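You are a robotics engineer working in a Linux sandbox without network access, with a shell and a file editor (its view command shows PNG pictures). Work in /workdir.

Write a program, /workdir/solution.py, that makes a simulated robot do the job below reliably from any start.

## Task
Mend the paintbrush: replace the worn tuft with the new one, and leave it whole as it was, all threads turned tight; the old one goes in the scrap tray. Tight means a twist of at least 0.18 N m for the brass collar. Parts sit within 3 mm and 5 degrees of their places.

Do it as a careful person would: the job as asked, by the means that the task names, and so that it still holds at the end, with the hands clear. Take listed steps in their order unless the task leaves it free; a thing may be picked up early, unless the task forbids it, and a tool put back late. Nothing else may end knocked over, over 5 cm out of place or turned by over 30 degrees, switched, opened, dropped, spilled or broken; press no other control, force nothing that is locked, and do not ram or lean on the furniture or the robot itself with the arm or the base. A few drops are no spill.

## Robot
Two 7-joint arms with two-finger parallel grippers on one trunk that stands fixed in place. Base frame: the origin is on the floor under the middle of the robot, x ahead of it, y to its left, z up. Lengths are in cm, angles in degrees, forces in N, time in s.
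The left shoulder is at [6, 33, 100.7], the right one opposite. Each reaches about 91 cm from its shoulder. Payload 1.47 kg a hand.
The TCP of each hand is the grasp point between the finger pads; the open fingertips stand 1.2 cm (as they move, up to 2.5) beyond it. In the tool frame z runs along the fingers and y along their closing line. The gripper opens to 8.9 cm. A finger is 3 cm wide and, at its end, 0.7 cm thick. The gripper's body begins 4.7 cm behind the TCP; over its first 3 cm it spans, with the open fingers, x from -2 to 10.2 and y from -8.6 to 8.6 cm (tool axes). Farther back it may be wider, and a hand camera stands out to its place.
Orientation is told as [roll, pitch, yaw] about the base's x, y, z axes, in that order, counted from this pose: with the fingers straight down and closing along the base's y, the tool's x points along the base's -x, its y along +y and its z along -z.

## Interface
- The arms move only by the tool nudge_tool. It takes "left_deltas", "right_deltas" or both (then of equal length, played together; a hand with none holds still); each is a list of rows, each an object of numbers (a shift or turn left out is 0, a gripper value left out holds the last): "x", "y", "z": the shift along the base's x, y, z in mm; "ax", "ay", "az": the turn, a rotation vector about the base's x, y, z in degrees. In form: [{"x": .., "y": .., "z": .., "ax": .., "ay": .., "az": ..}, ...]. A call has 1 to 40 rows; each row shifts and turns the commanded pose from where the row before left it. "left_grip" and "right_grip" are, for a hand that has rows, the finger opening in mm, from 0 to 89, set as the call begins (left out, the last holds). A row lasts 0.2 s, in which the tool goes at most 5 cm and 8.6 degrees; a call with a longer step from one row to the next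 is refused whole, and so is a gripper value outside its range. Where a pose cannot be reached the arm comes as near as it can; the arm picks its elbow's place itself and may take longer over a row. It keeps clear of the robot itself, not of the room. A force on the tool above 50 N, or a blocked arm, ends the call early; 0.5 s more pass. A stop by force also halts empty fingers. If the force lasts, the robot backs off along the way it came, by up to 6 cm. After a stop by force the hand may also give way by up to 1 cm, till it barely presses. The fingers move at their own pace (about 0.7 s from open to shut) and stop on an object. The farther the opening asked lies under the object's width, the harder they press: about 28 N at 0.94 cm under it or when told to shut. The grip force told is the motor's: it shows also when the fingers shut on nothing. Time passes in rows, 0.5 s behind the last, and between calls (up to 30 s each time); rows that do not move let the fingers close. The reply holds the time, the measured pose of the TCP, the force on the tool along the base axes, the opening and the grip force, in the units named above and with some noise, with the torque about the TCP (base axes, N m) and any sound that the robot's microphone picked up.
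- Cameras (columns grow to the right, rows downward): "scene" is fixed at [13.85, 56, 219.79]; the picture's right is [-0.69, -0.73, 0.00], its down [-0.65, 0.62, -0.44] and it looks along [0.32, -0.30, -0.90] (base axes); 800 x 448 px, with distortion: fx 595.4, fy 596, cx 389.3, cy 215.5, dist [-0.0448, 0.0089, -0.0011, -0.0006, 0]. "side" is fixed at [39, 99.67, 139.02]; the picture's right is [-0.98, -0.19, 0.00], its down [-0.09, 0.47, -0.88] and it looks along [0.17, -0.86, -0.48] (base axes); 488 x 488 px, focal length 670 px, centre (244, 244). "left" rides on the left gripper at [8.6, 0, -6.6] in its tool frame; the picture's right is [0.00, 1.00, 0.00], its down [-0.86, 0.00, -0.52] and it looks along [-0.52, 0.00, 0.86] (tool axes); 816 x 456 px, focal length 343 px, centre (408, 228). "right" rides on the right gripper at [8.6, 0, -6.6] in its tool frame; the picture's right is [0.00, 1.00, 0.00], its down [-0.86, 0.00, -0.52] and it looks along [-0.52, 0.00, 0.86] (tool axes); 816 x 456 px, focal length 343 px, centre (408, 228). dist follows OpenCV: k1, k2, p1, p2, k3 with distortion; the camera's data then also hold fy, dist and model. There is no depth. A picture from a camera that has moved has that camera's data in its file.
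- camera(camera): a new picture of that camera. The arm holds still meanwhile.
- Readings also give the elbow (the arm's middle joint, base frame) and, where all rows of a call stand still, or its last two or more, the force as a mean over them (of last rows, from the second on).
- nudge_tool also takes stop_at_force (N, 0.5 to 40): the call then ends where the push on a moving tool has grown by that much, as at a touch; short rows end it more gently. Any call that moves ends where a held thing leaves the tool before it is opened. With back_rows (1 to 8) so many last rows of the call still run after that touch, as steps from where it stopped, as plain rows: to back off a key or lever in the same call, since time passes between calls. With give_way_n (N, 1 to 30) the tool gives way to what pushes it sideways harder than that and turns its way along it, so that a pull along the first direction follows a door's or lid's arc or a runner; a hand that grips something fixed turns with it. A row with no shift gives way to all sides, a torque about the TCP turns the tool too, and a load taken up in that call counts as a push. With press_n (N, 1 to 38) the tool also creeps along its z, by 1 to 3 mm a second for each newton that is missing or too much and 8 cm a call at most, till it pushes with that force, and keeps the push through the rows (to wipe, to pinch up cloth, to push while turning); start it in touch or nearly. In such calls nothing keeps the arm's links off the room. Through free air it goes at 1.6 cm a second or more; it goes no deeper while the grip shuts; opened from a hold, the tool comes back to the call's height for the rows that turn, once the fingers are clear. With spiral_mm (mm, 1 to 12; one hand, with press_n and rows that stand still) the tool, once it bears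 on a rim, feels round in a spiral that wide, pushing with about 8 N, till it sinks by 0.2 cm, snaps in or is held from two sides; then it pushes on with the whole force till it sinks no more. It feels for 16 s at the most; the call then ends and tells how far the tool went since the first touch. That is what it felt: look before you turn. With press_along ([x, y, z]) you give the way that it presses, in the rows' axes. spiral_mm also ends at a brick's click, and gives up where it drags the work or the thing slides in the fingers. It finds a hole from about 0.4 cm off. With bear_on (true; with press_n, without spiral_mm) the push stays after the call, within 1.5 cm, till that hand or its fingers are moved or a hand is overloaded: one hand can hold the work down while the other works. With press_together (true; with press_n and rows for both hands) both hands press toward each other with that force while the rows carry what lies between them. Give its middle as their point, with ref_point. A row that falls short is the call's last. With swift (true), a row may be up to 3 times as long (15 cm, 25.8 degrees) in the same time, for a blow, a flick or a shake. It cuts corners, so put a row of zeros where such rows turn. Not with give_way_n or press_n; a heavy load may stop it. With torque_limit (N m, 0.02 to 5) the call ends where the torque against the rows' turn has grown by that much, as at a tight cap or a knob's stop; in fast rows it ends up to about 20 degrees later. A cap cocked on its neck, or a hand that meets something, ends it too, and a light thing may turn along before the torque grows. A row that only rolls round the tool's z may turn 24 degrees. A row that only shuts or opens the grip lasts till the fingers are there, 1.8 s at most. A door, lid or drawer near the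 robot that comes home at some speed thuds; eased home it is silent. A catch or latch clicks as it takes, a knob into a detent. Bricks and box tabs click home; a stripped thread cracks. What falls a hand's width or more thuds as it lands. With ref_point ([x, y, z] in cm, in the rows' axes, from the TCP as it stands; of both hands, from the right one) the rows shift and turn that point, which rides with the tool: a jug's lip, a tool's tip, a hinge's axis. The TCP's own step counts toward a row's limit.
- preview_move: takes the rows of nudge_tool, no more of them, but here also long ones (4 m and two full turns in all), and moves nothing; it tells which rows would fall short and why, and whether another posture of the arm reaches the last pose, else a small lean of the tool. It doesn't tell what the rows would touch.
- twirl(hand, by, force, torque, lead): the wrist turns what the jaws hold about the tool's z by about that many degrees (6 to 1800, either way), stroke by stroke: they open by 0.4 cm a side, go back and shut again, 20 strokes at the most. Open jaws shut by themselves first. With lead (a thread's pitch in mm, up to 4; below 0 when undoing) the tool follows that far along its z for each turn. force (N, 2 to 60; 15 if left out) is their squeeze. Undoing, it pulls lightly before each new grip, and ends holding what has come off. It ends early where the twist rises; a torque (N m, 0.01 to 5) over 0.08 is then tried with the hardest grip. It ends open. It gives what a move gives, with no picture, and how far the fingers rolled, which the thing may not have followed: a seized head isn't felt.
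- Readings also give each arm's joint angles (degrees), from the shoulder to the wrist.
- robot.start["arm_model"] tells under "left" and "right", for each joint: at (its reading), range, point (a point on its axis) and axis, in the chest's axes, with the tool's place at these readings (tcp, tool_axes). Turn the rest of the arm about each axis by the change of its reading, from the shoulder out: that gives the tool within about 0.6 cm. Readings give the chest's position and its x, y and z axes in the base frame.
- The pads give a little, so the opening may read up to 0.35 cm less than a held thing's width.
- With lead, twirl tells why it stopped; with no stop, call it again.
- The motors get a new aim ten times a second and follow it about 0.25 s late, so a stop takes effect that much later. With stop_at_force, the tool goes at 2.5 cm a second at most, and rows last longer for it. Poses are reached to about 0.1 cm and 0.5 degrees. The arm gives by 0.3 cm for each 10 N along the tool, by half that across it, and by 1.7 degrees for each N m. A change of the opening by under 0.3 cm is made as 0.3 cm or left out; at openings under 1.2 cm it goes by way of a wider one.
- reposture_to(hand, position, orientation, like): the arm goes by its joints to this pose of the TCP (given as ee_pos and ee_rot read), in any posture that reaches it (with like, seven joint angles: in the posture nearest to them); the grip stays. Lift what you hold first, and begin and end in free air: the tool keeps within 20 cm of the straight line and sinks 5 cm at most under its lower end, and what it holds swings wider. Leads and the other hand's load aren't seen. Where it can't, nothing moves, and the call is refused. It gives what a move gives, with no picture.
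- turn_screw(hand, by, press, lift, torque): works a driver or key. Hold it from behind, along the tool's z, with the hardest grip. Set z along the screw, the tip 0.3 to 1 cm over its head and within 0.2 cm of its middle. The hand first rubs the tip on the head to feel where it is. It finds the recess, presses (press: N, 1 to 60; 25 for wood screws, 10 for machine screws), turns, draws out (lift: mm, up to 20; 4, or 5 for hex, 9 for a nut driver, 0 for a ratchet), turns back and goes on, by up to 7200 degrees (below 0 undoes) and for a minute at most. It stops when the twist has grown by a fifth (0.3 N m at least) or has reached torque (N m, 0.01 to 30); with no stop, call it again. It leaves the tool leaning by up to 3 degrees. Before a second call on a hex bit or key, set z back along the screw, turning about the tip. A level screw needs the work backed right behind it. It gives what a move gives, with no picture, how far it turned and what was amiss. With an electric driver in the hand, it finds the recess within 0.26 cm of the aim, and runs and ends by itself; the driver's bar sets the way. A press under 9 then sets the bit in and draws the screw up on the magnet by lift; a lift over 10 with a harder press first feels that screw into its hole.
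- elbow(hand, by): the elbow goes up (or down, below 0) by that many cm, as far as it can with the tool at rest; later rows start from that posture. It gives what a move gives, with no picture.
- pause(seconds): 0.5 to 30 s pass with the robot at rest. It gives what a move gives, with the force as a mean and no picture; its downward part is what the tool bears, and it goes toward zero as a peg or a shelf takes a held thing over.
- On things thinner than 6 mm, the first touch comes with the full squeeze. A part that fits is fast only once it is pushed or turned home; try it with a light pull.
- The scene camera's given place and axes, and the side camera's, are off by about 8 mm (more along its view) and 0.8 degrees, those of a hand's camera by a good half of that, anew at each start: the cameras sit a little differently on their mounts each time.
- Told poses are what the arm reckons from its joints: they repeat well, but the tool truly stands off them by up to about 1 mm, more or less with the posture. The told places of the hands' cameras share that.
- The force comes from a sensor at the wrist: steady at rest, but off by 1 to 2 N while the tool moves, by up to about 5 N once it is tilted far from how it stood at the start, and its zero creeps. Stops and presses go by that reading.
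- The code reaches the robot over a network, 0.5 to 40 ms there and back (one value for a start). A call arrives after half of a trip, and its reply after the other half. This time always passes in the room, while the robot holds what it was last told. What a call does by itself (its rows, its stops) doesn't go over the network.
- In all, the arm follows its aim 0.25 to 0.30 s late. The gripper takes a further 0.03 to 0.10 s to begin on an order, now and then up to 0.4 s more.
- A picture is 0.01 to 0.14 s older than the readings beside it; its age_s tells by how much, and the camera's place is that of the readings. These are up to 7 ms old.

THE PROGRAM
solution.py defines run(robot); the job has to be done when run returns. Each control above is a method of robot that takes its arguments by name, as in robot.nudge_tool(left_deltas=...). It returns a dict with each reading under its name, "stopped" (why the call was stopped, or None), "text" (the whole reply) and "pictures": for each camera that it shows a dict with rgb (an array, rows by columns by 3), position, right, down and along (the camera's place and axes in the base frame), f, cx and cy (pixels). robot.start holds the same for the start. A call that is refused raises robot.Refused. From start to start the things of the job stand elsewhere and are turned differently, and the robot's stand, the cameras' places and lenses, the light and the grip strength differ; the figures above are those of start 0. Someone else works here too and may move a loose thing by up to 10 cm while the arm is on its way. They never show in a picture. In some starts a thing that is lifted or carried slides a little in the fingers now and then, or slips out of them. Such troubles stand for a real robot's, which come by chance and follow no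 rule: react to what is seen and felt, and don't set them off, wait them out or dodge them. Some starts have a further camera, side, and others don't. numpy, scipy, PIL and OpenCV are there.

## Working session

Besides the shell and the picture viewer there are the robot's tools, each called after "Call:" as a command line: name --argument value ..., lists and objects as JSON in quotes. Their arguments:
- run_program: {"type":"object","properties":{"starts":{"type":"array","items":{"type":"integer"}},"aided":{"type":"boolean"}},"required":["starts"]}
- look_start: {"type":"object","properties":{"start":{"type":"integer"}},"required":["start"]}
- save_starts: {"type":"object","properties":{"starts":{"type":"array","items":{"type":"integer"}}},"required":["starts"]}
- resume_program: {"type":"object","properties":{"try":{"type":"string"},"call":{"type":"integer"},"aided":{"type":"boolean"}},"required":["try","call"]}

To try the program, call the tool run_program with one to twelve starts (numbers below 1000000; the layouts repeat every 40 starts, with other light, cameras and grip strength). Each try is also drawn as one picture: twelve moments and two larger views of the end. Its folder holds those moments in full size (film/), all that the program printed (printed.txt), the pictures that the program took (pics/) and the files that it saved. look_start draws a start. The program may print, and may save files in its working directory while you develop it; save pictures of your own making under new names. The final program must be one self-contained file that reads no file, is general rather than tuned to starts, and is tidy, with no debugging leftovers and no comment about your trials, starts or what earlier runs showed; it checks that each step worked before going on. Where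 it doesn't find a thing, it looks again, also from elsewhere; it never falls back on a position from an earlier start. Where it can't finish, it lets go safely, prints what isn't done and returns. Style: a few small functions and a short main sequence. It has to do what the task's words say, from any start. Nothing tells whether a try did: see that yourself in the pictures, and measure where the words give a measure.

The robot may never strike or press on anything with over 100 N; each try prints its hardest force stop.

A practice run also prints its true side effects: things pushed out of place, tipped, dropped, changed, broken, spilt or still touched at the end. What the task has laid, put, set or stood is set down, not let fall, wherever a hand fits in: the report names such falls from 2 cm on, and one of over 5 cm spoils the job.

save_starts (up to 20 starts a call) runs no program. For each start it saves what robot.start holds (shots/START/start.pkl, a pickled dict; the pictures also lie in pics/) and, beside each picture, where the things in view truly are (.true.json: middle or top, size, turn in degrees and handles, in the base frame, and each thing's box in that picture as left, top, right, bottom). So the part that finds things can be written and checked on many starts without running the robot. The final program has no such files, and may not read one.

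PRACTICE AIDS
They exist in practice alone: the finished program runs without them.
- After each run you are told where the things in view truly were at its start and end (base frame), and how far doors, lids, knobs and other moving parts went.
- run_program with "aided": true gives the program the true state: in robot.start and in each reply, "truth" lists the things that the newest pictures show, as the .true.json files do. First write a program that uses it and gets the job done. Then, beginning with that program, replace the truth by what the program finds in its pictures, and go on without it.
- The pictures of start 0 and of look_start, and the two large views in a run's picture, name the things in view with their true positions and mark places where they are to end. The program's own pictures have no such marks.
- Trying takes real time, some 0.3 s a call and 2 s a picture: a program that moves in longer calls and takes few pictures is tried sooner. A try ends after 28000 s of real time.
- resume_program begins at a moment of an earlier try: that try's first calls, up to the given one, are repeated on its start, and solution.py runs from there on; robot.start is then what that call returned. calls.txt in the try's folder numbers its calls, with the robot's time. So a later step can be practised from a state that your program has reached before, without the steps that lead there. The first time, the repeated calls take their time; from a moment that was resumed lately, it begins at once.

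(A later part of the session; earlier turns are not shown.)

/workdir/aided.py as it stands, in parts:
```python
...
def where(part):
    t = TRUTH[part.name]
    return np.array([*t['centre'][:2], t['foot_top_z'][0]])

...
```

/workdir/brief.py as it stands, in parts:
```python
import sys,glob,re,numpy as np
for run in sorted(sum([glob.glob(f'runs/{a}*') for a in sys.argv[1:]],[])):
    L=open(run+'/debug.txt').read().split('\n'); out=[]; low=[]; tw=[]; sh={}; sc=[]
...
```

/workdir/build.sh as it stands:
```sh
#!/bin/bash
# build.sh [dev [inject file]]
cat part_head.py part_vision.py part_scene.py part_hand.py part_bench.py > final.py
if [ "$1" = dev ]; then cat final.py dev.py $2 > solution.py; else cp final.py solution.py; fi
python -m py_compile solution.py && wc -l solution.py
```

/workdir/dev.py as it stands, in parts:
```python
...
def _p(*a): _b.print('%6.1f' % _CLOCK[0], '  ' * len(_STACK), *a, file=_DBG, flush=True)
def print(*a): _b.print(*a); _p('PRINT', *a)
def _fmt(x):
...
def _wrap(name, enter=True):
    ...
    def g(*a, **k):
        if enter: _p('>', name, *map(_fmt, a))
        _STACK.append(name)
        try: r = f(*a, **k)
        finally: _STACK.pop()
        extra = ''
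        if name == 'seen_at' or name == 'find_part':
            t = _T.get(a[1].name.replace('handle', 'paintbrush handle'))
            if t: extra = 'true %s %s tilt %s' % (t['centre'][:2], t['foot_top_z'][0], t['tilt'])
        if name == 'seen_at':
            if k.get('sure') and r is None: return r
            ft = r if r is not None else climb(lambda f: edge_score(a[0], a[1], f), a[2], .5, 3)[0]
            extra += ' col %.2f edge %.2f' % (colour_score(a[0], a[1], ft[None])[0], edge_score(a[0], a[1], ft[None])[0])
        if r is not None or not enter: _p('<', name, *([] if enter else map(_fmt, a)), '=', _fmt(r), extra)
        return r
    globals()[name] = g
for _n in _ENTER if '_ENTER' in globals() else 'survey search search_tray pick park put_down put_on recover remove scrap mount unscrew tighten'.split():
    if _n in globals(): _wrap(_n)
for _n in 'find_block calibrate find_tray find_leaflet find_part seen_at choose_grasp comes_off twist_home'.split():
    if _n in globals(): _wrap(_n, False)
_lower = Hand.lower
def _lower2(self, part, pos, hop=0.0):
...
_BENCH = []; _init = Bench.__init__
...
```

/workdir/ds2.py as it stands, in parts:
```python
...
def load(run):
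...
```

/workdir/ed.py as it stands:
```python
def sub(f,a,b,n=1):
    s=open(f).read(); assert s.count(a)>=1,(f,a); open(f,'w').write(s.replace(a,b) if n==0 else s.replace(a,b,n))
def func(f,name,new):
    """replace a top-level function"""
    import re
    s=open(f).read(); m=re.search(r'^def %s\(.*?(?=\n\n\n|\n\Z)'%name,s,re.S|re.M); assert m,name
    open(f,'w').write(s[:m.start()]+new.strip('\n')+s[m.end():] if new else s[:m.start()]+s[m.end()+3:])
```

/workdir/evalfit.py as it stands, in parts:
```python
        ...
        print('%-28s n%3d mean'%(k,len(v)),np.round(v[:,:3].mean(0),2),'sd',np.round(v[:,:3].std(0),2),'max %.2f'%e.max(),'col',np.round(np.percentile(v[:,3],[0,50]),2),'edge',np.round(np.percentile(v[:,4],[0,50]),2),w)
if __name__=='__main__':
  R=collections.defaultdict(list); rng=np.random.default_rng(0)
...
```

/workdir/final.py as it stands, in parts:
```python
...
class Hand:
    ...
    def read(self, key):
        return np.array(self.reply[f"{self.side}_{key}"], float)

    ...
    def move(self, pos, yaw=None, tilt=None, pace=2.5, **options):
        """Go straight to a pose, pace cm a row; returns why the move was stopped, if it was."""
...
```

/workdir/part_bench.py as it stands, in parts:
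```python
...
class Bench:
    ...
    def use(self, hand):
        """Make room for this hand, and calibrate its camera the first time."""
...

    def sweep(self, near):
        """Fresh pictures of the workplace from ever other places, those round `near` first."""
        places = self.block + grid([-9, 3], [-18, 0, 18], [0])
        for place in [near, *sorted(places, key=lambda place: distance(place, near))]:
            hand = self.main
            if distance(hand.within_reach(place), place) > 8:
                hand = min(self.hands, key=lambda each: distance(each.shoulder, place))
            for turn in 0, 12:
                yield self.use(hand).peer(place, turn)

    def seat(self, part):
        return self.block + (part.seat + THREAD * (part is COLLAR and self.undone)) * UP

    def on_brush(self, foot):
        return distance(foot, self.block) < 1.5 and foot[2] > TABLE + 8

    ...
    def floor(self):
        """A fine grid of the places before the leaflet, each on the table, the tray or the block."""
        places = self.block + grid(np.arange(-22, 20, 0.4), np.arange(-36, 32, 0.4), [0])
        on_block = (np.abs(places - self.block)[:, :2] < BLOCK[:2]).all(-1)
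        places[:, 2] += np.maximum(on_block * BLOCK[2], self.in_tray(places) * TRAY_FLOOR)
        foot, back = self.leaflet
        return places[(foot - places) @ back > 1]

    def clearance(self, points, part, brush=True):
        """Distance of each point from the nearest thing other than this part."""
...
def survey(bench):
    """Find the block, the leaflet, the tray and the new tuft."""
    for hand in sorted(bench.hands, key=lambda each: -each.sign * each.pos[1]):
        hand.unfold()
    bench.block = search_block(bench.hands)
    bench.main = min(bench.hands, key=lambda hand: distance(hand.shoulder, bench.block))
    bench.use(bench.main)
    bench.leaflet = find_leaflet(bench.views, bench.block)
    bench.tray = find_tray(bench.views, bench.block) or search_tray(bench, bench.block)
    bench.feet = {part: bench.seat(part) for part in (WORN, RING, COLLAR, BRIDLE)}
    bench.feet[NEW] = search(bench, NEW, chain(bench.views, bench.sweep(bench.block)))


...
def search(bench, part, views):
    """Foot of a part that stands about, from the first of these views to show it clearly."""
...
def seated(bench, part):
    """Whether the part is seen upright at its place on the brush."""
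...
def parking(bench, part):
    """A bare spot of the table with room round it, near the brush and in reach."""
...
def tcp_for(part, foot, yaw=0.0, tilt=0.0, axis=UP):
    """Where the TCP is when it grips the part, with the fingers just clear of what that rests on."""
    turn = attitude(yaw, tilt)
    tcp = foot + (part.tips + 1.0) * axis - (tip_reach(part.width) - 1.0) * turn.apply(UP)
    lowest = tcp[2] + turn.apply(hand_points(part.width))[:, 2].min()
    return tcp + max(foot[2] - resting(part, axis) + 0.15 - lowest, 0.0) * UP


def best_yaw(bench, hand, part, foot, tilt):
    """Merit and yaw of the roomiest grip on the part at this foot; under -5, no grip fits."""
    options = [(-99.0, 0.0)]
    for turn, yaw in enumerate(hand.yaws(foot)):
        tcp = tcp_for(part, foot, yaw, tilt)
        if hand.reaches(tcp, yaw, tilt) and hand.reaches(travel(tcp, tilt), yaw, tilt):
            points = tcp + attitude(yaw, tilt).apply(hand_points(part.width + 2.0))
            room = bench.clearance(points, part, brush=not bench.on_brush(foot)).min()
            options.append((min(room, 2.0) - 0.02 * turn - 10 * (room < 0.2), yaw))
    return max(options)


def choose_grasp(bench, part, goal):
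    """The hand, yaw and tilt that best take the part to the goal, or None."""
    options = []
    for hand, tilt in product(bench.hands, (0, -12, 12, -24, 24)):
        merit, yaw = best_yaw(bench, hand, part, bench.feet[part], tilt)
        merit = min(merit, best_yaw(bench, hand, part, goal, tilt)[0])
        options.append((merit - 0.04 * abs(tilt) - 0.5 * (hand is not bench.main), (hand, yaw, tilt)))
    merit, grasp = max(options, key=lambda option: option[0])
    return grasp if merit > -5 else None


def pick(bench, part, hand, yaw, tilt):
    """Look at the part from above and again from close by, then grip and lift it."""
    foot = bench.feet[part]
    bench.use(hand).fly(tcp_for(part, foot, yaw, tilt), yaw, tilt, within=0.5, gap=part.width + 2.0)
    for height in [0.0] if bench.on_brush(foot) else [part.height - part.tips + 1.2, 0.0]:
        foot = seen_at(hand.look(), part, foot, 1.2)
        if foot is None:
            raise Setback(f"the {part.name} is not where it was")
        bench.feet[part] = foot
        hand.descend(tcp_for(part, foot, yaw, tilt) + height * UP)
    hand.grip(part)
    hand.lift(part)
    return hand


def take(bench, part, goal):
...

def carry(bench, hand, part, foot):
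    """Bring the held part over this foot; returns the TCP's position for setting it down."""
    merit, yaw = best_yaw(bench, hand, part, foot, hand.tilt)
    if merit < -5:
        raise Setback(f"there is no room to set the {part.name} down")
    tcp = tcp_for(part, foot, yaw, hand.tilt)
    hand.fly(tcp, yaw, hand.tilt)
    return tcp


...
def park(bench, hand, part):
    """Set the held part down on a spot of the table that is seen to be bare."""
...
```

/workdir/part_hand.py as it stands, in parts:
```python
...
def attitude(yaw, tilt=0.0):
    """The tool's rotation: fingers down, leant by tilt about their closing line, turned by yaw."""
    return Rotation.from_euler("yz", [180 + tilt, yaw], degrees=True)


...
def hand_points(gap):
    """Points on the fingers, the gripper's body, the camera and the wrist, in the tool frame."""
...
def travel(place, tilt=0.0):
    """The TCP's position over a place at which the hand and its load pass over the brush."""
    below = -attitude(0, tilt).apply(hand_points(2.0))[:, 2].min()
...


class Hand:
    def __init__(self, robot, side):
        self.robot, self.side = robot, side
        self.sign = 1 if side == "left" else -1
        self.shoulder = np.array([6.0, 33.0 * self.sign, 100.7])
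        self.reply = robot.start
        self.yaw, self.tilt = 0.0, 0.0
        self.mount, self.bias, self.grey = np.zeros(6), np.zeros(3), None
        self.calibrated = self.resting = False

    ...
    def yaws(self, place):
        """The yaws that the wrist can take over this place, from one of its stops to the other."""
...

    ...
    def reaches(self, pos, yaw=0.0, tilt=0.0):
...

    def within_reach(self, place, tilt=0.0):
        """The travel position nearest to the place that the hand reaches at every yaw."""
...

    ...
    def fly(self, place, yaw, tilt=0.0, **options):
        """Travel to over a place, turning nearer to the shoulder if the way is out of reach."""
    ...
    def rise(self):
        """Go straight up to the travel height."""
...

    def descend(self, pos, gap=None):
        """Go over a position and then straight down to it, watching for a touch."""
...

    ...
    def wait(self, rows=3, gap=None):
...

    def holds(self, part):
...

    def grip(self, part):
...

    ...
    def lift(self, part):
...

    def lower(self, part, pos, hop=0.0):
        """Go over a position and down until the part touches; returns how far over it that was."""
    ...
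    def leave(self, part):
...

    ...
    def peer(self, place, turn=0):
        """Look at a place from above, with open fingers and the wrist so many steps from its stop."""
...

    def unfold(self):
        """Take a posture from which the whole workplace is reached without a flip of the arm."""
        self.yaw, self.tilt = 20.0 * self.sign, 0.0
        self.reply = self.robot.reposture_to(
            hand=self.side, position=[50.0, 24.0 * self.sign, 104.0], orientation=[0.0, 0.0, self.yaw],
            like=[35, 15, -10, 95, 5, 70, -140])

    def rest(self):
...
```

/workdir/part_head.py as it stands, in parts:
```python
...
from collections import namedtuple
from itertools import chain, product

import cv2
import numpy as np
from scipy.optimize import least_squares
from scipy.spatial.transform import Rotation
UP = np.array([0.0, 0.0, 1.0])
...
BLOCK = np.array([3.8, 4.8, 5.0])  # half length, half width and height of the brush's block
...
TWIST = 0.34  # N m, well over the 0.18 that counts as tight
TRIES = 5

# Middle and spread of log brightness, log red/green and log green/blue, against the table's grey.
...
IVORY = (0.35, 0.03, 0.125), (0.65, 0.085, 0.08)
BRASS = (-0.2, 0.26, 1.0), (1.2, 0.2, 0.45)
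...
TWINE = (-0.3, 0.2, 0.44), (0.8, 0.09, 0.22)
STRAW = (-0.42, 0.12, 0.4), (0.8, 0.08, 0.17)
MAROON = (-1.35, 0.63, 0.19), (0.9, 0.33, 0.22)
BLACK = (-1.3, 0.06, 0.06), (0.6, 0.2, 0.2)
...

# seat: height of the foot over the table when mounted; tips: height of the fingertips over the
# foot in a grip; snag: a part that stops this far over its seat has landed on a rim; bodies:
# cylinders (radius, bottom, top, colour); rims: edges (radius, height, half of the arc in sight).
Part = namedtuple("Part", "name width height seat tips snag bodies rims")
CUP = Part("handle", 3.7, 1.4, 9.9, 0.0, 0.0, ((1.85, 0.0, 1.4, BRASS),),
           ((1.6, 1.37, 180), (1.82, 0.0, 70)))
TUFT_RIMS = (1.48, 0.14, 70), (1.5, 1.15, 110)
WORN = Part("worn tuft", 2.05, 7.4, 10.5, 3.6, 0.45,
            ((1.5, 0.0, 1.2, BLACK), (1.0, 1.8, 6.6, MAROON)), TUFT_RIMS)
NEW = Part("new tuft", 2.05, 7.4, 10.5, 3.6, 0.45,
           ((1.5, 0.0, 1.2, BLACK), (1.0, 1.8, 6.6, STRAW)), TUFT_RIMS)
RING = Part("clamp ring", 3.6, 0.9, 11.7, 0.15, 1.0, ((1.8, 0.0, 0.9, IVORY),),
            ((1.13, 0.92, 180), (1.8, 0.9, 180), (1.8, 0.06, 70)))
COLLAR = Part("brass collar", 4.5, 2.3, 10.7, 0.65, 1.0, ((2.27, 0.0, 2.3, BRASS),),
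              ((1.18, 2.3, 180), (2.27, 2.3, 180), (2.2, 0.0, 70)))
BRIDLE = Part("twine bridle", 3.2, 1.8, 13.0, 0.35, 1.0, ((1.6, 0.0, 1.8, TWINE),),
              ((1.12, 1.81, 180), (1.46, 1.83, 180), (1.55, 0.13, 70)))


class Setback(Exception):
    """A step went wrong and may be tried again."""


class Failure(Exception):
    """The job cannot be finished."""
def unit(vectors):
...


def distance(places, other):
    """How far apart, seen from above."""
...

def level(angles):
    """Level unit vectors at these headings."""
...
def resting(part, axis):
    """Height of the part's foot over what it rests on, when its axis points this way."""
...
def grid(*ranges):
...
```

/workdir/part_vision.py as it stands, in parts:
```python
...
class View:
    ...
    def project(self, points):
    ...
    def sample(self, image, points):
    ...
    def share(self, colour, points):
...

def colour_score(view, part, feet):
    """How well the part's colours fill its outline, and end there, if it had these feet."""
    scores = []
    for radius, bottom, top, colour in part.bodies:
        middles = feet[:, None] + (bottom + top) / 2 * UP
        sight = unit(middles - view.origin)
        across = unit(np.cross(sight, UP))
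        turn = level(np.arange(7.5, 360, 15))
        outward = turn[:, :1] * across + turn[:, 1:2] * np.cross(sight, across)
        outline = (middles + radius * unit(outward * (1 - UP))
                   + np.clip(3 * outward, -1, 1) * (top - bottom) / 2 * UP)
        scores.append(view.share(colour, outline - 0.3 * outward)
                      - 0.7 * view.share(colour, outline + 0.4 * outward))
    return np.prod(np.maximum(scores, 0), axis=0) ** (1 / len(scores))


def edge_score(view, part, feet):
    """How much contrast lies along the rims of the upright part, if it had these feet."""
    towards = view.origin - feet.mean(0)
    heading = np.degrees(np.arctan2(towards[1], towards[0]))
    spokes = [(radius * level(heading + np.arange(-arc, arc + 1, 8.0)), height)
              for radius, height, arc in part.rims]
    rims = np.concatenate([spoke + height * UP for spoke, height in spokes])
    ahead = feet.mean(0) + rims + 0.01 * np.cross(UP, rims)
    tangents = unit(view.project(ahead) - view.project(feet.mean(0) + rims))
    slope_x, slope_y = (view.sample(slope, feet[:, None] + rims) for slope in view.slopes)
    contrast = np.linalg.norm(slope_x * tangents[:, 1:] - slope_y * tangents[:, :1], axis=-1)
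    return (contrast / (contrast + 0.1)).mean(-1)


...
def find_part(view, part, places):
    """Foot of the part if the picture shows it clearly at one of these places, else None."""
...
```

```bash
cd /workdir && python -c "import scipy; print(scipy.__version__)" && python - <<'E'
from ed import *
sub('part_head.py','from scipy.optimize import least_squares','from scipy.optimize import differential_evolution, least_squares')
s=open('part_head.py').read()
a=s.index('# seat: height'); b=s.index('class Setback')
s=s[:a]+'''# seat: height of the foot over the table when mounted; tips: height of the fingertips over the
# foot in a grip; snag: a part that stops this far over its seat has landed on a rim; bodies:
# cylinders (radius, bottom, top, colour); rims: edges (radius, height, half of the arc in sight
# from the part's top side, and from its underside).
Part = namedtuple("Part", "name width height seat tips snag bodies rims")
CUP = Part("handle", 3.7, 1.4, 9.9, 0.0, 0.0, ((1.85, 0.0, 1.4, BRASS),),
           ((1.6, 1.37, 180, 0), (1.82, 0.0, 70, 70)))
TUFT_RIMS = (1.48, 0.14, 70, 180), (1.5, 1.15, 110, 70)
WORN = Part("worn tuft", 2.05, 7.4, 10.5, 3.6, 0.45,
            ((1.5, 0.0, 1.2, BLACK), (1.0, 1.8, 6.6, MAROON)), TUFT_RIMS)
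NEW = Part("new tuft", 2.05, 7.4, 10.5, 3.6, 0.45,
           ((1.5, 0.0, 1.2, BLACK), (1.0, 1.8, 6.6, STRAW)), TUFT_RIMS)
RING = Part("clamp ring", 3.6, 0.9, 11.7, 0.15, 1.0, ((1.8, 0.0, 0.9, IVORY),),
            ((1.13, 0.92, 180, 0), (1.8, 0.9, 180, 70), (1.8, 0.06, 70, 180), (1.13, 0.0, 0, 180)))
COLLAR = Part("brass collar", 4.5, 2.3, 10.7, 0.65, 1.0, ((2.27, 0.0, 2.3, BRASS),),
              ((1.18, 2.3, 180, 0), (2.27, 2.3, 180, 70), (2.2, 0.0, 70, 180), (1.9, 0.0, 0, 180)))
BRIDLE = Part("twine bridle", 3.2, 1.8, 13.0, 0.35, 1.0, ((1.6, 0.0, 1.8, TWINE),),
              ((1.12, 1.81, 180, 0), (1.46, 1.83, 180, 0), (1.55, 0.13, 70, 180), (1.12, 0.0, 0, 180)))
REVERSIBLE = RING, BRIDLE  # alike at both ends


'''+s[b:]
open('part_head.py','w').write(s)
func('part_vision.py','colour_score','''
def colour_score(view, part, feet, axes=UP):
    """How well the part's colours fill its outline, and end there, if it had these feet and axes."""
    scores, axes = [], axes[..., None, :]
    for radius, bottom, top, colour in part.bodies:
        middles = feet[:, None] + (bottom + top) / 2 * axes
        sight = unit(middles - view.origin)
        across = unit(np.cross(sight, axes))
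        turn = level(np.arange(7.5, 360, 15))
        outward = turn[:, :1] * across + turn[:, 1:2] * np.cross(sight, across)
        along = (outward * axes).sum(-1, keepdims=True)
        outline = (middles + radius * unit(outward - along * axes)
                   + np.clip(3 * along, -1, 1) * (top - bottom) / 2 * axes)
        scores.append(view.share(colour, outline - 0.3 * outward)
                      - 0.7 * view.share(colour, outline + 0.4 * outward))
    return np.prod(np.maximum(scores, 0), axis=0) ** (1 / len(scores))
''')
func('part_vision.py','edge_score','''
def edge_score(view, part, feet, axes=UP):
    """How much contrast lies along the part's rims, if it had these feet and axes."""
    angles = np.tile(np.arange(-176, 180, 8.0), len(part.rims))
    radii, heights, from_above, from_below = np.repeat(part.rims, len(angles) // len(part.rims), axis=0).T
    feet, axes, turn = feet[:, None], axes[..., None, :], level(angles)
    in_sight = abs(angles) < np.where(((view.origin - feet) * axes).sum(-1) > 0, from_above, from_below)
    across = unit(np.cross(axes, view.origin - feet))
    spokes = turn[:, :1] * np.cross(across, axes) + turn[:, 1:2] * across
    rims = feet + radii[:, None] * spokes + heights[:, None] * axes
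    tangents = unit(view.project(rims + 0.01 * np.cross(axes, spokes)) - view.project(rims))
    slope_x, slope_y = (view.sample(slope, rims) for slope in view.slopes)
    contrast = np.linalg.norm(slope_x * tangents[..., 1:] - slope_y * tangents[..., :1], axis=-1)
    return np.average(contrast / (contrast + 0.1), axis=-1, weights=in_sight)
''')
open('part_vision.py','a').write('''def fit_pose(views, part, guess):
    """Foot and axis of the part whose middle is near the guess, and how well they fit the views."""
    def pose(values):
        axes = unit(values[3:].T)
        return guess + values[:3].T - part.height / 2 * axes, axes

    def misfit(values):
        scores = [colour_score(view, part, *pose(values)) + edge_score(view, part, *pose(values))
                  for view in views]
        return -np.sort(scores, axis=0)[1:].mean(0)

    best = differential_evolution(misfit, [(-2, 2)] * 6, popsize=40, maxiter=60, tol=0, seed=0,
                                  polish=False, updating="deferred", vectorized=True)
    return *pose(best.x), -best.fun


''')
E
tail -30 part_vision.py | head -14; ./build.sh; cat > t7.py <<'E'
from ds2 import *
import sys,time
P={p.name:p for p in (WORN,NEW,RING,COLLAR,BRIDLE)}
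def groups(runs,prefix):
    for run in runs:
        L=load(run); cur=[]
        for l in L+[{'tag':''}]:
            if cur and l['tag']!=cur[0]['tag']: yield cur; cur=[]
            if prefix in l['tag']: cur.append(l)
if __name__=='__main__':
  rng=np.random.default_rng(1)
  for g in groups([os.path.basename(r) for a in sys.argv[1:] for r in sorted(glob.glob(f'runs/{a}*'))],'round:'):
    part=P[g[0]['tag'].split(':')[1]]; g=g[-4:]
    t=[l['truth'][part.name] for l in g if part.name in l['truth']]
    if not t: continue
    t=t[0]; c=np.array(t['centre']); vs=[view(l) for l in g]
    t0=time.time(); foot,axis,sc=fit_pose(vs,part,c+rng.uniform(-.8,.8,3))
    print(g[0]['run'][4:],part.name,'tilt',t['tilt'],'yaw',t['yaw'],'| lean %.0f head %.0f'%(np.degrees(np.arccos(axis[2])),np.degrees(np.arctan2(axis[1],axis[0]))),'err',np.round(foot+part.height/2*axis-c,2),'sc %.2f'%sc,'flip %.2f'%np.sort([colour_score(v,part,(foot+part.height*axis)[None],-axis)+edge_score(v,part,(foot+part.height*axis)[None],-axis) for v in vs],axis=0)[1:].mean(),'%.1fs'%(time.time()-t0))
E
python t7.py 031
```

```text
1.16.1
    colour = colour_score(view, part, foot[None])[0]
    return foot if colour > 0.12 and sharp > 0.45 and colour + sharp > sure else None


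def find_part(view, part, places):
    """Foot of the part if the picture shows it clearly at one of these places, else None."""
    scores = colour_score(view, part, places)
    while scores.max() > 0.35:
        best = places[scores.argmax()]
        foot = seen_at(view, part, best, 0.6, sure=1.12)
        if foot is not None:
            return foot
        scores[distance(places, best) < 3] = 0
    return None
917 solution.py
start300 twine bridle tilt 180 yaw 124.0 | lean 177 head 175 err [ 0.01  0.06 -0.21] sc 1.54 flip 1.54 4.9s
start300 twine bridle tilt 0 yaw -78.0 | lean 1 head 137 err [ 0.04  0.01 -0.23] sc 1.51 flip 1.51 5.1s
start300 twine bridle tilt 180 yaw 109.0 | lean 177 head 157 err [-0.07  0.03 -0.22] sc 1.55 flip 1.54 5.3s
start300 brass collar tilt 180 yaw -54.0 | lean 175 head 8 err [0.04 0.11 0.08] sc 1.44 flip 1.27 3.6s
start300 clamp ring tilt 0 yaw 166.0 | lean 2 head 86 err [0.   0.03 0.02] sc 1.67 flip 1.66 3.6s
start301 twine bridle tilt 180 yaw 124.0 | lean 174 head 172 err [ 0.04 -0.   -0.26] sc 1.46 flip 1.44 4.5s
start301 brass collar tilt 180 yaw 169.0 | lean 168 head -123 err [-0.04 -0.11  0.2 ] sc 1.49 flip 1.33 4.3s
start301 clamp ring tilt 0 yaw -42.0 | lean 0 head -65 err [ 0.08  0.03 -0.04] sc 1.62 flip 1.62 3.6s
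start301 worn tuft tilt 96 yaw -135.0 | lean 98 head 133 err [ 0.06 -0.04 -0.06] sc 1.21 flip 0.43 2.4s
start301 new tuft tilt 96 yaw -110.0 | lean 95 head 116 err [-0.02  0.01  0.02] sc 1.22 flip 0.45 2.4s
start303 twine bridle tilt 180 yaw 51.0 | lean 177 head 79 err [-0.03  0.04 -0.26] sc 1.50 flip 1.49 3.5s
start303 twine bridle tilt 0 yaw -46.0 | lean 174 head -28 err [-0.01  0.04 -0.25] sc 1.48 flip 1.45 3.5s
start303 twine bridle tilt 180 yaw -165.0 | lean 173 head -139 err [-0.02  0.04 -0.33] sc 1.48 flip 1.44 4.2s
start303 brass collar tilt 90 yaw -149.0 | lean 92 head -59 err [-0.06  0.07  0.03] sc 1.37 flip 1.23 4.3s
start303 clamp ring tilt 0 yaw -111.0 | lean 2 head 174 err [-0.04 -0.04  0.01] sc 1.67 flip 1.66 5.6s
```

```bash
cd /workdir && python - <<'E'
from ed import *
s=open('part_vision.py').read()
func('part_vision.py','fit_pose','''
def lying_score(view, part, places):
    """How well the part's colours fit if its middle were over these places, upright or on its side."""
    return np.max([colour_score(view, part, places + resting(part, axis) * UP
                                - part.height / 2 * axis * (1 - UP), axis)
                   for axis in (UP, *level(np.arange(0, 360, 22.5)))], axis=0)


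def fit_pose(views, part, place):
    """Foot and axis of the part if all these views but one show it near the place, else None."""
    def pose(values):
        axes = unit(values[3:].T)
        return place + values[:3].T + 2.2 * UP - part.height / 2 * axes, axes

    def misfit(values):
        poses = pose(values)
        scores = [colour_score(view, part, *poses) + edge_score(view, part, *poses) for view in views]
        return -np.sort(scores, axis=0)[1:].mean(0)

    best = differential_evolution(misfit, [(-2, 2)] * 6, popsize=40, maxiter=60, tol=0, seed=0,
                                  polish=False, updating="deferred", vectorized=True)
    foot, axis = pose(best.x)
    if part in REVERSIBLE and axis[2] < 0:
        foot, axis = foot + part.height * axis, -axis
    return (foot, axis) if best.fun < -1.0 else None
''')
sub('part_bench.py','''    def sweep(self, near):
        """Fresh pictures of the workplace from ever other places, those round `near` first."""
        places = self.block + grid([-9, 3], [-18, 0, 18], [0])
        for place in [near, *sorted(places, key=lambda place: distance(place, near))]:
            hand = self.main
            if distance(hand.within_reach(place), place) > 8:
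                hand = min(self.hands, key=lambda each: distance(each.shoulder, place))
            for turn in 0, 12:
                yield self.use(hand).peer(place, turn)
''','''    def look_round(self, place, turns, back=0):
        """Pictures of a place from several sides, with the hand so far short of it."""
        hand = self.main
        if distance(hand.within_reach(place), place) > 8:
            hand = min(self.hands, key=lambda each: distance(each.shoulder, place))
        for turn in turns:
            yield self.use(hand).peer(place - back * level(hand.yaws(place)[turn]), turn)

    def sweep(self, near):
        """Fresh pictures of the workplace from ever other places, those round `near` first."""
        places = self.block + grid([-9, 3], [-18, 0, 18], [0])
        for place in [near, *sorted(places, key=lambda place: distance(place, near))]:
            yield from self.look_round(place, (0, 12))
''')
sub('part_bench.py',"    bench.feet[NEW] = search(bench, NEW, chain(bench.views, bench.sweep(bench.block)))","    bench.feet[NEW] = search_standing(bench, NEW)")
func('part_bench.py','search','''
def search_standing(bench, part):
    """Foot of a part that stands about untouched, from the first view to show it clearly."""
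    for view in chain(bench.views, bench.sweep(bench.block)):
        foot = find_part(view, part, bench.floor())
        if foot is not None:
            return foot
    raise Failure(f"the {part.name} is not found")


def search_fallen(bench, part, near):
    """Foot and axis of a part that may lie any way up. Where two views agree on it, look all round."""
    places = bench.floor()
    scores, untried = [np.zeros(len(places))], np.ones(len(places))
    for view in bench.sweep(near):
        scores.append(lying_score(view, part, places))
        agreed = np.sort(scores, axis=0)[-2] * untried
        if agreed.max() > 0.3:
            place = places[agreed.argmax()]
            pose = fit_pose(list(bench.look_round(place, (27, 18, 9, 0), 4)), part, place)
            if pose:
                return pose
            untried[distance(places, place) < 2] = 0
    raise Failure(f"the {part.name} is not found")
''')
func('part_bench.py','best_yaw','''
def grips(bench, hand, part, foot, tilt, axis=UP):
    """Merit and yaw of the grips across the part's axis that are in reach and have room."""
    for turn, yaw in enumerate(hand.yaws(foot)):
        tcp = tcp_for(part, foot, yaw, tilt, axis)
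        if (abs(axis @ level(yaw + 90)) < 0.1 and hand.reaches(tcp, yaw, tilt)
                and hand.reaches(travel(tcp, tilt), yaw, tilt)):
            points = tcp + attitude(yaw, tilt).apply(hand_points(part.width + 2.0))
            room = bench.clearance(points, part, brush=not bench.on_brush(foot)).min()
            if room > 0.2:
                yield min(room, 2.0) - 0.02 * turn, yaw
''')
func('part_bench.py','choose_grasp','''
def choose_grasp(bench, part, goal):
    """The hand, yaw and tilt that best take the upright part to the goal, or None."""
    options = []
    for hand, tilt in product(bench.hands, (0, -12, 12, -24, 24)):
        here, there = (max(grips(bench, hand, part, foot, tilt), default=None)
                       for foot in (bench.feet[part], goal))
        if here and there:
            merit = min(here[0], there[0]) - 0.04 * abs(tilt) - 0.5 * (hand is not bench.main)
            options.append((merit, (hand, here[1], tilt)))
    return max(options, key=itemgetter(0))[1] if options else None


def choose_turn(bench, part, foot, axis):
    """The hand, yaw and tilt that best take a fallen part, and the tilt that then rights it most."""
    options = []
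    for hand, tilt in product(bench.hands, TILTS):
        for merit, yaw in grips(bench, hand, part, foot, tilt, axis):
            lean = np.degrees(np.arctan2(axis @ level(yaw), axis[2]))
            after = np.clip(tilt - lean, TILTS[0], TILTS[-1])
            merit -= 0.05 * abs(tilt - lean - after) + 0.01 * abs(tilt) + 0.5 * (hand is not bench.main)
            options.append((merit, (hand, yaw, tilt, after)))
    if not options:
        raise Failure(f"the fallen {part.name} cannot be gripped")
    return max(options, key=itemgetter(0))[1]
''')
sub('part_head.py','from itertools import chain, product\n','from itertools import chain, product\nfrom operator import itemgetter\n')
sub('part_head.py','TRIES = 5\n','TILTS = range(-30, 51, 10)  # how far the hand can lean close over the table\nTRIES = 6\n')
func('part_bench.py','carry','''
def carry(bench, hand, part, foot, tilt):
    """Bring the held part over this foot; returns the TCP's position for setting it down."""
    _, yaw = max(grips(bench, hand, part, foot, tilt), default=(None, None))
    if yaw is None:
        raise Setback(f"there is no room to set the {part.name} down")
    tcp = tcp_for(part, foot, yaw, tilt)
    hand.fly(tcp, yaw, tilt)
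    return tcp
''')
sub('part_bench.py','carry(bench, hand, part, foot)\n','carry(bench, hand, part, foot, hand.tilt)\n',0)
func('part_bench.py','recover','''
def turn_up(bench, part, foot, axis):
    """Lift a fallen part, turn it toward upright and set it down on a bare spot."""
    hand, yaw, tilt, after = choose_turn(bench, part, foot, axis)
    tcp = tcp_for(part, foot, yaw, tilt, axis)
    bench.use(hand).fly(tcp, yaw, tilt, gap=part.width + 2.0)
    hand.descend(tcp)
    hand.grip(part)
    hand.lift(part)
    bench.feet[part] = parking(bench, part)
    hand.lower(part, carry(bench, hand, part, bench.feet[part], after))
    hand.leave(part)
    hand.rest()
    hand.unfold()


def recover(bench, part):
    """After a setback: park the part if it is still held, else find it anew and get it upright."""
    for hand in bench.hands:
        if hand.holds(part):
            hand.rise()
            return park(bench, hand, part)
        if not hand.resting:
            hand.wait(5, 7.0)
            hand.rise()
    if distance(bench.feet[part], bench.block) < 1.5 and seated(bench, part):
        bench.feet[part] = bench.seat(part)
        return
    for _ in range(TRIES):
        foot, axis = search_fallen(bench, part, bench.feet[part])
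        places = bench.floor()
        bench.feet[part] = places[distance(places, foot).argmin()]
        if axis[2] > 0.94:
            return
        turn_up(bench, part, foot, -UP if axis[2] < -0.94 else axis)
    raise Failure(f"the {part.name} cannot be stood up")
''')
sub('part_hand.py','''        self.yaw, self.tilt = 20.0 * self.sign, 0.0
''','''        self.yaw, self.tilt, self.resting = 20.0 * self.sign, 0.0, False
''')
sub('dev.py',"'survey search search_tray pick","'survey search_standing search_fallen turn_up search_tray pick")
sub('dev.py',"choose_grasp comes_off","choose_grasp choose_turn fit_pose comes_off")
sub('dev.py',"""        if name == 'seen_at':
            if k.get""","""        if name == 'fit_pose':
            t = [l['truth'][a[1].name] for l in _LOG[-4:] if a[1].name in l['truth']]
            extra = 'true %s tilt %s yaw %s' % (t[0]['centre'], t[0]['tilt'], t[0]['yaw']) if t else 'not in view'
            extra += ' fit %.2f' % -_FIT[0]
            if r: extra += ' mid %s lean %.0f' % (_fmt(r[0] + a[1].height / 2 * r[1]), np.degrees(np.arccos(r[1][2])))
            _p('< fit_pose', a[1].name, _fmt(a[2]), '=', 'None' if r is None else '', extra); return r
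        if name == 'seen_at':
            if k.get""")
sub('dev.py',"_lower = Hand.lower","""_FIT = [0]; _de = differential_evolution
def differential_evolution(*a, **k):
    r = _de(*a, **k); _FIT[0] = r.fun; return r
_lower = Hand.lower""")
E
./build.sh; cat > t8.py <<'E'
from t7 import *
for g in groups([os.path.basename(r) for a in sys.argv[1:] for r in sorted(glob.glob(f'runs/{a}*'))],'sweep:'):
    part=P[g[0]['tag'].split(':')[1].replace(' calibrate','')]
    t=[l['truth'][part.name] for l in g if part.name in l['truth']]
    L=load(g[0]['run']); blk=np.array([*[l['truth']['paintbrush handle']['centre'] for l in L if 'paintbrush handle' in l['truth']][0][:2],74])
    places=blk+grid(np.arange(-22,16,.4),np.arange(-36,32,.4),[0]); places[:,2]+=5*(np.abs(places-blk)[:,:2]<BLOCK[:2]).all(-1)
    c=np.array(t[0]['centre']) if t else np.zeros(3); sc=[np.zeros(len(places))]; out=[]; t0=time.time()
    for l in g[:6]:
        sc.append(lying_score(view(l),part,places)); ag=np.sort(sc,axis=0)[-2]; near=distance(places,c)<2
        out.append('%.2f/%.2f(%.1f)'%(ag[near].max() if near.any() else 0,ag[~(distance(places,c)<3.5)].max(),distance(places[ag.argmax()],c)))
    print(g[0]['run'][9:],part.name,t and t[0]['tilt'],' '.join(out[1:]),'%.1fs'%((time.time()-t0)/len(out)))
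E
python t8.py 031
```

```text
985 solution.py
300 twine bridle 180 0.62/0.40(0.2) 0.74/0.83(27.2) 0.74/0.83(27.2) 2.1s
300 twine bridle 0 0.58/0.46(0.1) 0.78/0.79(27.6) 0.78/0.79(27.6) 2.5s
300 twine bridle 180 0.65/0.62(0.3) 0.67/0.62(0.3) 0.67/0.65(0.3) 0.67/0.65(0.3) 0.67/0.65(0.3) 2.3s
300 brass collar 180 0.54/0.22(0.0) 0.70/0.33(0.4) 0.70/0.33(0.4) 2.1s
300 clamp ring 0 0.85/0.58(0.1) 0.85/0.61(0.1) 0.85/0.65(0.1) 2.4s
301 twine bridle 180 0.65/0.43(0.3) 0.65/0.52(0.1) 0.67/0.65(0.3) 2.2s
301 twine bridle 90 0.00/0.46(43.8) 0.00/0.56(55.2) 0.00/0.61(59.5) 2.5s
301 brass collar 180 0.61/0.21(0.2) 0.70/0.35(0.4) 0.71/0.35(0.2) 2.5s
301 clamp ring 0 0.84/0.60(0.2) 0.85/0.60(0.4) 0.86/0.60(0.2) 2.1s
301 worn tuft 96 0.33/0.12(0.4) 0.35/0.16(0.1) 0.35/0.18(0.1) 0.37/0.21(0.1) 0.50/0.23(0.9) 4.1s
301 new tuft 96 0.40/0.23(0.5) 0.43/0.23(0.1) 0.43/0.33(0.1) 4.9s
303 twine bridle 180 0.66/0.55(0.1) 0.74/0.55(0.3) 0.77/0.73(0.1) 2.9s
303 twine bridle 0 0.71/0.59(0.1) 0.71/0.61(0.1) 0.71/0.61(0.1) 2.7s
303 twine bridle 180 0.64/0.56(0.1) 0.69/0.62(0.1) 0.69/0.74(24.9) 2.9s
303 brass collar 90 0.46/0.18(1.1) 0.51/0.33(0.2) 0.51/0.33(0.2) 2.8s
303 clamp ring 0 0.85/0.61(0.2) 0.86/0.66(0.2) 0.86/0.66(0.2) 2.7s
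```

```bash
cd /workdir && cat > inj2.py <<'E'

# topple parts after a lift, to practise the recovery
_lift = Hand.lift; _DONE = {}; _RNG = []
def _lift2(hand, part):
    _lift(hand, part)
    bench = _BENCH[0]
    if not _RNG: _RNG.append(np.random.default_rng(int(abs(bench.feet[NEW][0]) * 1000)))
    rng = _RNG[0]; key = (part.name, _STACK[0])
    if 'turn_up' in _STACK or key in _DONE or part is RING and rng.random() < .5: return
    _DONE[key] = 1
    if part in (COLLAR, RING) and rng.random() < .5:
        goal = bench.block + rng.uniform(2.5, 6.5) * level(rng.uniform(60, 300))
        _p('INJECT drop', part.name, np.round(goal - bench.block, 1))
        hand.move(travel(goal, hand.tilt), hand.yaw, rng.uniform(-20, 20))
        hand.wait(5, part.width + .6)
    else:
        tilt = 55.0
        for _ in range(200):
            goal = bench.block + rng.uniform([-13, -16, 0], [8, 16, 0]) * rng.uniform(.45, 1)
            if bench.clearance(goal[None], part)[0] < 2.3: continue
            ok = [y for m, y in grips(bench, hand, part, goal, tilt) if 60 < abs(y - hand.yaws(goal)[0]) + 30 < 235]
            if ok: break
        yaw = rng.choice(ok); tcp = tcp_for(part, goal, yaw, tilt)
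        _p('INJECT lay', part.name, np.round(goal - bench.block, 1), round(yaw))
        hand.fly(tcp, yaw, tilt)
        hand.move(tcp + 2.5 * UP, yaw, tilt + 12, pace=1.5)
        hand.move(hand.pos - 8 * UP, pace=.45, stop_at_force=3)
        hand.wait(5, part.width + 2.0)
        hand.rest(); hand.unfold()
    raise Setback('injected')
Hand.lift = _lift2
E
./build.sh dev inj2.py; cat > rec.sh <<'E'
for r in runs/$1*; do echo "== $r"; grep -hE "INJECT|TEXT|Error|PRINT|fit_pose|choose_turn" $r/debug.txt | grep -v "injected" | sed -E 's/ +/ /g; s/< choose_turn [a-z ]+ \[[^]]*\] \[[^]]*\]/   turn/; s/< fit_pose/  fit/' | cut -c1-190; done
E
```

```text
1101 solution.py
```

Call:
run_program --starts '[310,311,312,313]' --aided true

```text
start 310: the program ran to its end; ended at 541 s after 262 calls; force stops 0; side effects: none; picture: runs/032_start310/film.png
truly, at the start (base frame, cm): new tuft middle [66.3, -3.8, 77.7], turned -147.0 degrees; twine bridle middle [60.0, -9.0, 87.9], turned -90.0 degrees; brass collar middle [60.0, -9.0, 85.8], turned -90.0 degrees; worn tuft middle [60.0, -9.0, 88.2], turned -90.0 degrees; scrap tray top [56.6, 9.2, 74.4], turned -71.0 degrees; scrap tray middle [56.6, 9.2, 75.3], turned -71.0 degrees; paintbrush handle middle [60.0, -9.0, 79.9], turned -90.0 degrees
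truly, at the end (base frame, cm): new tuft middle [66.3, -3.8, 77.7], turned -147.0 degrees; clamp ring middle [47.1, 0.1, 74.4], turned -75.0 degrees; twine bridle middle [49.0, -8.8, 74.9], turned 15.0 degrees; brass collar middle [49.8, -17.0, 75.1], turned -64.0 degrees; worn tuft middle [57.6, 1.7, 75.2], turned 104.0 degrees; scrap tray top [56.6, 9.6, 74.4], turned -72.0 degrees; brush stock middle [51.1, -53.0, 75.1], turned -90.0 degrees; madder red t-shirt middle [48.2, 40.4, 76.6], its own corners (two of the hem, then the upper outer ends) [[50.0, 39.7, 74.1], [46.6, 45.5, 74.1], [44.4, 49.1, 74.5], [54.8, 33.1, 74.1]], the middle of its top edge [48.2, 51.9, 74.1], 24% lying open; locking peg middle [64.1, -46.9, 76.5], turned -90.0 degrees; locking peg middle [64.1, -55.1, 76.5], turned -90.0 degrees; short cane middle [68.7, -51.0, 77.8], turned -90.0 degrees; short cane middle [68.7, -46.9, 77.8], turned -90.0 degrees; short cane middle [68.7, -55.1, 77.8], turned -90.0 degrees; short cane middle [68.7, -42.8, 77.8], turned -90.0 degrees; short cane middle [68.7, -59.2, 77.8], turned -90.0 degrees; rake brush leaflet middle [84.4, -70.0, 87.3], turned -90.0 degrees
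Trying again: injected.
Trying again: injected.
Trying again: injected.
Stopped: the fallen worn tuft cannot be gripped. Not done: put the worn tuft in the scrap tray; set in the new tuft; put back the clamp ring; screw the brass collar tight; put back the twine bridle.

start 311: the program ran to its end; ended at 100 s after 49 calls; force stops 0; side effects: none; picture: runs/032_start311/film.png
truly, at the start (base frame, cm): new tuft middle [69.7, -21.7, 77.7], turned -73.0 degrees; twine bridle middle [60.0, 1.0, 87.9], turned -90.0 degrees; brass collar middle [60.0, 1.0, 85.8], turned -90.0 degrees; worn tuft middle [60.0, 1.0, 88.2], turned -90.0 degrees; scrap tray top [50.4, 12.6, 74.4], turned -126.0 degrees; scrap tray middle [50.4, 12.6, 75.3], turned -126.0 degrees; paintbrush handle middle [60.0, 1.0, 79.9], turned -90.0 degrees; locking peg middle [64.1, -36.9, 76.5], turned -90.0 degrees; brush stock middle [51.1, -43.0, 75.1], turned -90.0 degrees; short cane middle [68.7, -32.8, 77.8], turned -90.0 degrees; short cane middle [68.7, -36.9, 77.8], turned -90.0 degrees
truly, at the end (base frame, cm): new tuft middle [69.7, -21.7, 77.7], turned -73.0 degrees; twine bridle middle [53.2, -0.9, 75.6], turned 71.0 degrees; brass collar middle [60.0, 1.0, 85.8], turned -90.0 degrees; worn tuft middle [60.0, 1.0, 88.2], turned -90.0 degrees; scrap tray top [50.4, 12.6, 74.4], turned -126.0 degrees; madder red t-shirt middle [48.2, 50.4, 76.6], its own corners (two of the hem, then the upper outer ends) [[50.0, 49.7, 74.1], [46.6, 55.5, 74.1], [44.4, 59.1, 74.5], [54.8, 43.1, 74.1]], the middle of its top edge [48.1, 61.9, 74.1], 24% lying open; brush stock middle [51.1, -43.0, 75.1], turned -90.0 degrees; locking peg middle [64.1, -45.1, 76.5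], turned -90.0 degrees; short cane middle [68.7, -49.2, 77.8], turned -90.0 degrees; short cane middle [68.7, -45.1, 77.8], turned -90.0 degrees; locking peg middle [64.1, -36.9, 76.5], turned -90.0 degrees; short cane middle [68.7, -41.0, 77.8], turned -90.0 degrees; short cane middle [68.7, -36.9, 77.8], turned -90.0 degrees; short cane middle [68.7, -32.8, 77.8], turned -90.0 degrees; brush yoke middle [52.0, -78.0, 74.5], turned -87.0 degrees; rake brush leaflet middle [84.4, -60.0, 87.3], turned -90.0 degrees
Trying again: injected.
Stopped: the fallen twine bridle cannot be gripped. Not done: take off the twine bridle; unscrew the brass collar; take off the clamp ring; put the worn tuft in the scrap tray; set in the new tuft; put back the clamp ring; screw the brass collar tight; put back the twine bridle.

start 312: the program ran to its end; ended at 1484 s after 737 calls; force stops 0; side effects: none; picture: runs/032_start312/film.png
truly, at the start (base frame, cm): new tuft middle [69.3, -13.5, 77.7], turned 96.0 degrees; twine bridle middle [65.0, 1.0, 87.9], turned -90.0 degrees; brass collar middle [65.0, 1.0, 85.8], turned -90.0 degrees; worn tuft middle [65.0, 1.0, 88.2], turned -90.0 degrees; scrap tray top [59.5, 17.7, 74.4], turned -99.0 degrees; paintbrush handle middle [65.0, 1.0, 79.9], turned -90.0 degrees
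truly, at the end (base frame, cm): new tuft middle [65.0, 1.0, 88.2], turned -132.0 degrees; twine bridle middle [65.1, 1.0, 87.9], turned -164.0 degrees; brass collar middle [65.0, 1.0, 85.8], turned 14.0 degrees; worn tuft middle [59.3, 18.9, 78.1], turned -18.0 degrees; scrap tray top [58.8, 18.7, 74.4], turned -102.0 degrees; madder red t-shirt middle [53.2, 50.4, 76.6], its own corners (two of the hem, then the upper outer ends) [[55.0, 49.7, 74.1], [51.6, 55.5, 74.1], [49.4, 59.1, 74.5], [59.8, 43.1, 74.1]], the middle of its top edge [53.1, 61.9, 74.1], 24% lying open; brush stock middle [56.1, -43.0, 75.1], turned -90.0 degrees; locking peg middle [69.1, -45.1, 76.5], turned -90.0 degrees; locking peg middle [69.1, -36.9, 76.5], turned -90.0 degrees; short cane middle [73.7, -49.2, 77.8], turned -90.0 degrees; short cane middle [73.7, -45.1, 77.8], turned -90.0 degrees; short cane middle [73.7, -41.0, 77.8], turned -90.0 degrees; short cane middle [73.7, -36.9, 77.8], turned -90.0 degrees; short cane middle [73.7, -32.8, 77.8], turned -90.0 degrees; brush yoke middle [57.0, -78.0, 74.5], turned -87.0 degrees; scrap tray middle [58.8, 18.7, 75.3], turned -102.0 degrees
Trying again: injected.
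Trying again: injected.
Trying again: injected.
Trying again: the left hand was stopped in row 1 (left hand): the force on the tool changed by as much as was asked; the commanded pose now lies on the row's line, as far along as the tool got.
Trying again: the left hand was stopped in row 8 (left hand): the force on the tool changed by as much as was asked; the commanded pose now lies on the row's line, as far along as the tool got.
Trying again: injected.
Trying again: the brass collar is not between the fingers.
Trying again: injected.
Trying again: the brass collar slipped out.
Trying again: injected.
The brush is mended.

start 313: the program ran to its end; ended at 168 s after 75 calls; force stops 0; side effects: none; picture: runs/032_start313/film.png
truly, at the start (base frame, cm): new tuft middle [53.7, -17.1, 77.7], turned -63.0 degrees; twine bridle middle [60.0, -4.0, 87.9], turned -90.0 degrees; brass collar middle [60.0, -4.0, 85.8], turned -90.0 degrees; worn tuft middle [60.0, -4.0, 88.2], turned -90.0 degrees; scrap tray top [51.8, 9.2, 74.4], turned -54.0 degrees; scrap tray middle [51.8, 9.2, 75.3], turned -54.0 degrees; paintbrush handle middle [60.0, -4.0, 79.9], turned -90.0 degrees
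truly, at the end (base frame, cm): new tuft middle [53.7, -17.1, 77.7], turned -63.0 degrees; twine bridle middle [49.3, -5.2, 74.9], turned -72.0 degrees; brass collar middle [60.0, -4.0, 85.8], turned -90.0 degrees; worn tuft middle [60.0, -4.0, 88.2], turned -90.0 degrees; scrap tray top [51.8, 9.2, 74.4], turned -54.0 degrees; madder red t-shirt middle [48.2, 45.4, 76.6], its own corners (two of the hem, then the upper outer ends) [[50.0, 44.6, 74.1], [46.6, 50.5, 74.1], [44.4, 54.1, 74.5], [54.8, 38.1, 74.1]], the middle of its top edge [48.2, 56.9, 74.1], 24% lying open; brush stock middle [51.1, -48.0, 75.1], turned -90.0 degrees; locking peg middle [64.1, -50.1, 76.5], turned -90.0 degrees; locking peg middle [64.1, -41.9, 76.5], turned -90.0 degrees; short cane middle [68.7, -50.1, 77.8], turned -90.0 degrees; short cane middle [68.7, -46.0, 77.8], turned -90.0 degrees; short cane middle [68.7, -54.2, 77.8], turned -90.0 degrees; short cane middle [68.7, -41.9, 77.8], turned -90.0 degrees; short cane middle [68.7, -37.8, 77.8], turned -90.0 degrees; rake brush leaflet middle [84.4, -65.0, 87.3], turned -90.0 degrees; brush yoke middle [52.0, -83.0, 74.5], turned -87.0 degrees
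Trying again: injected.
Stopped: the fallen twine bridle cannot be gripped. Not done: take off the twine bridle; unscrew the brass collar; take off the clamp ring; put the worn tuft in the scrap tray; set in the new tuft; put back the clamp ring; screw the brass collar tight; put back the twine bridle.
```

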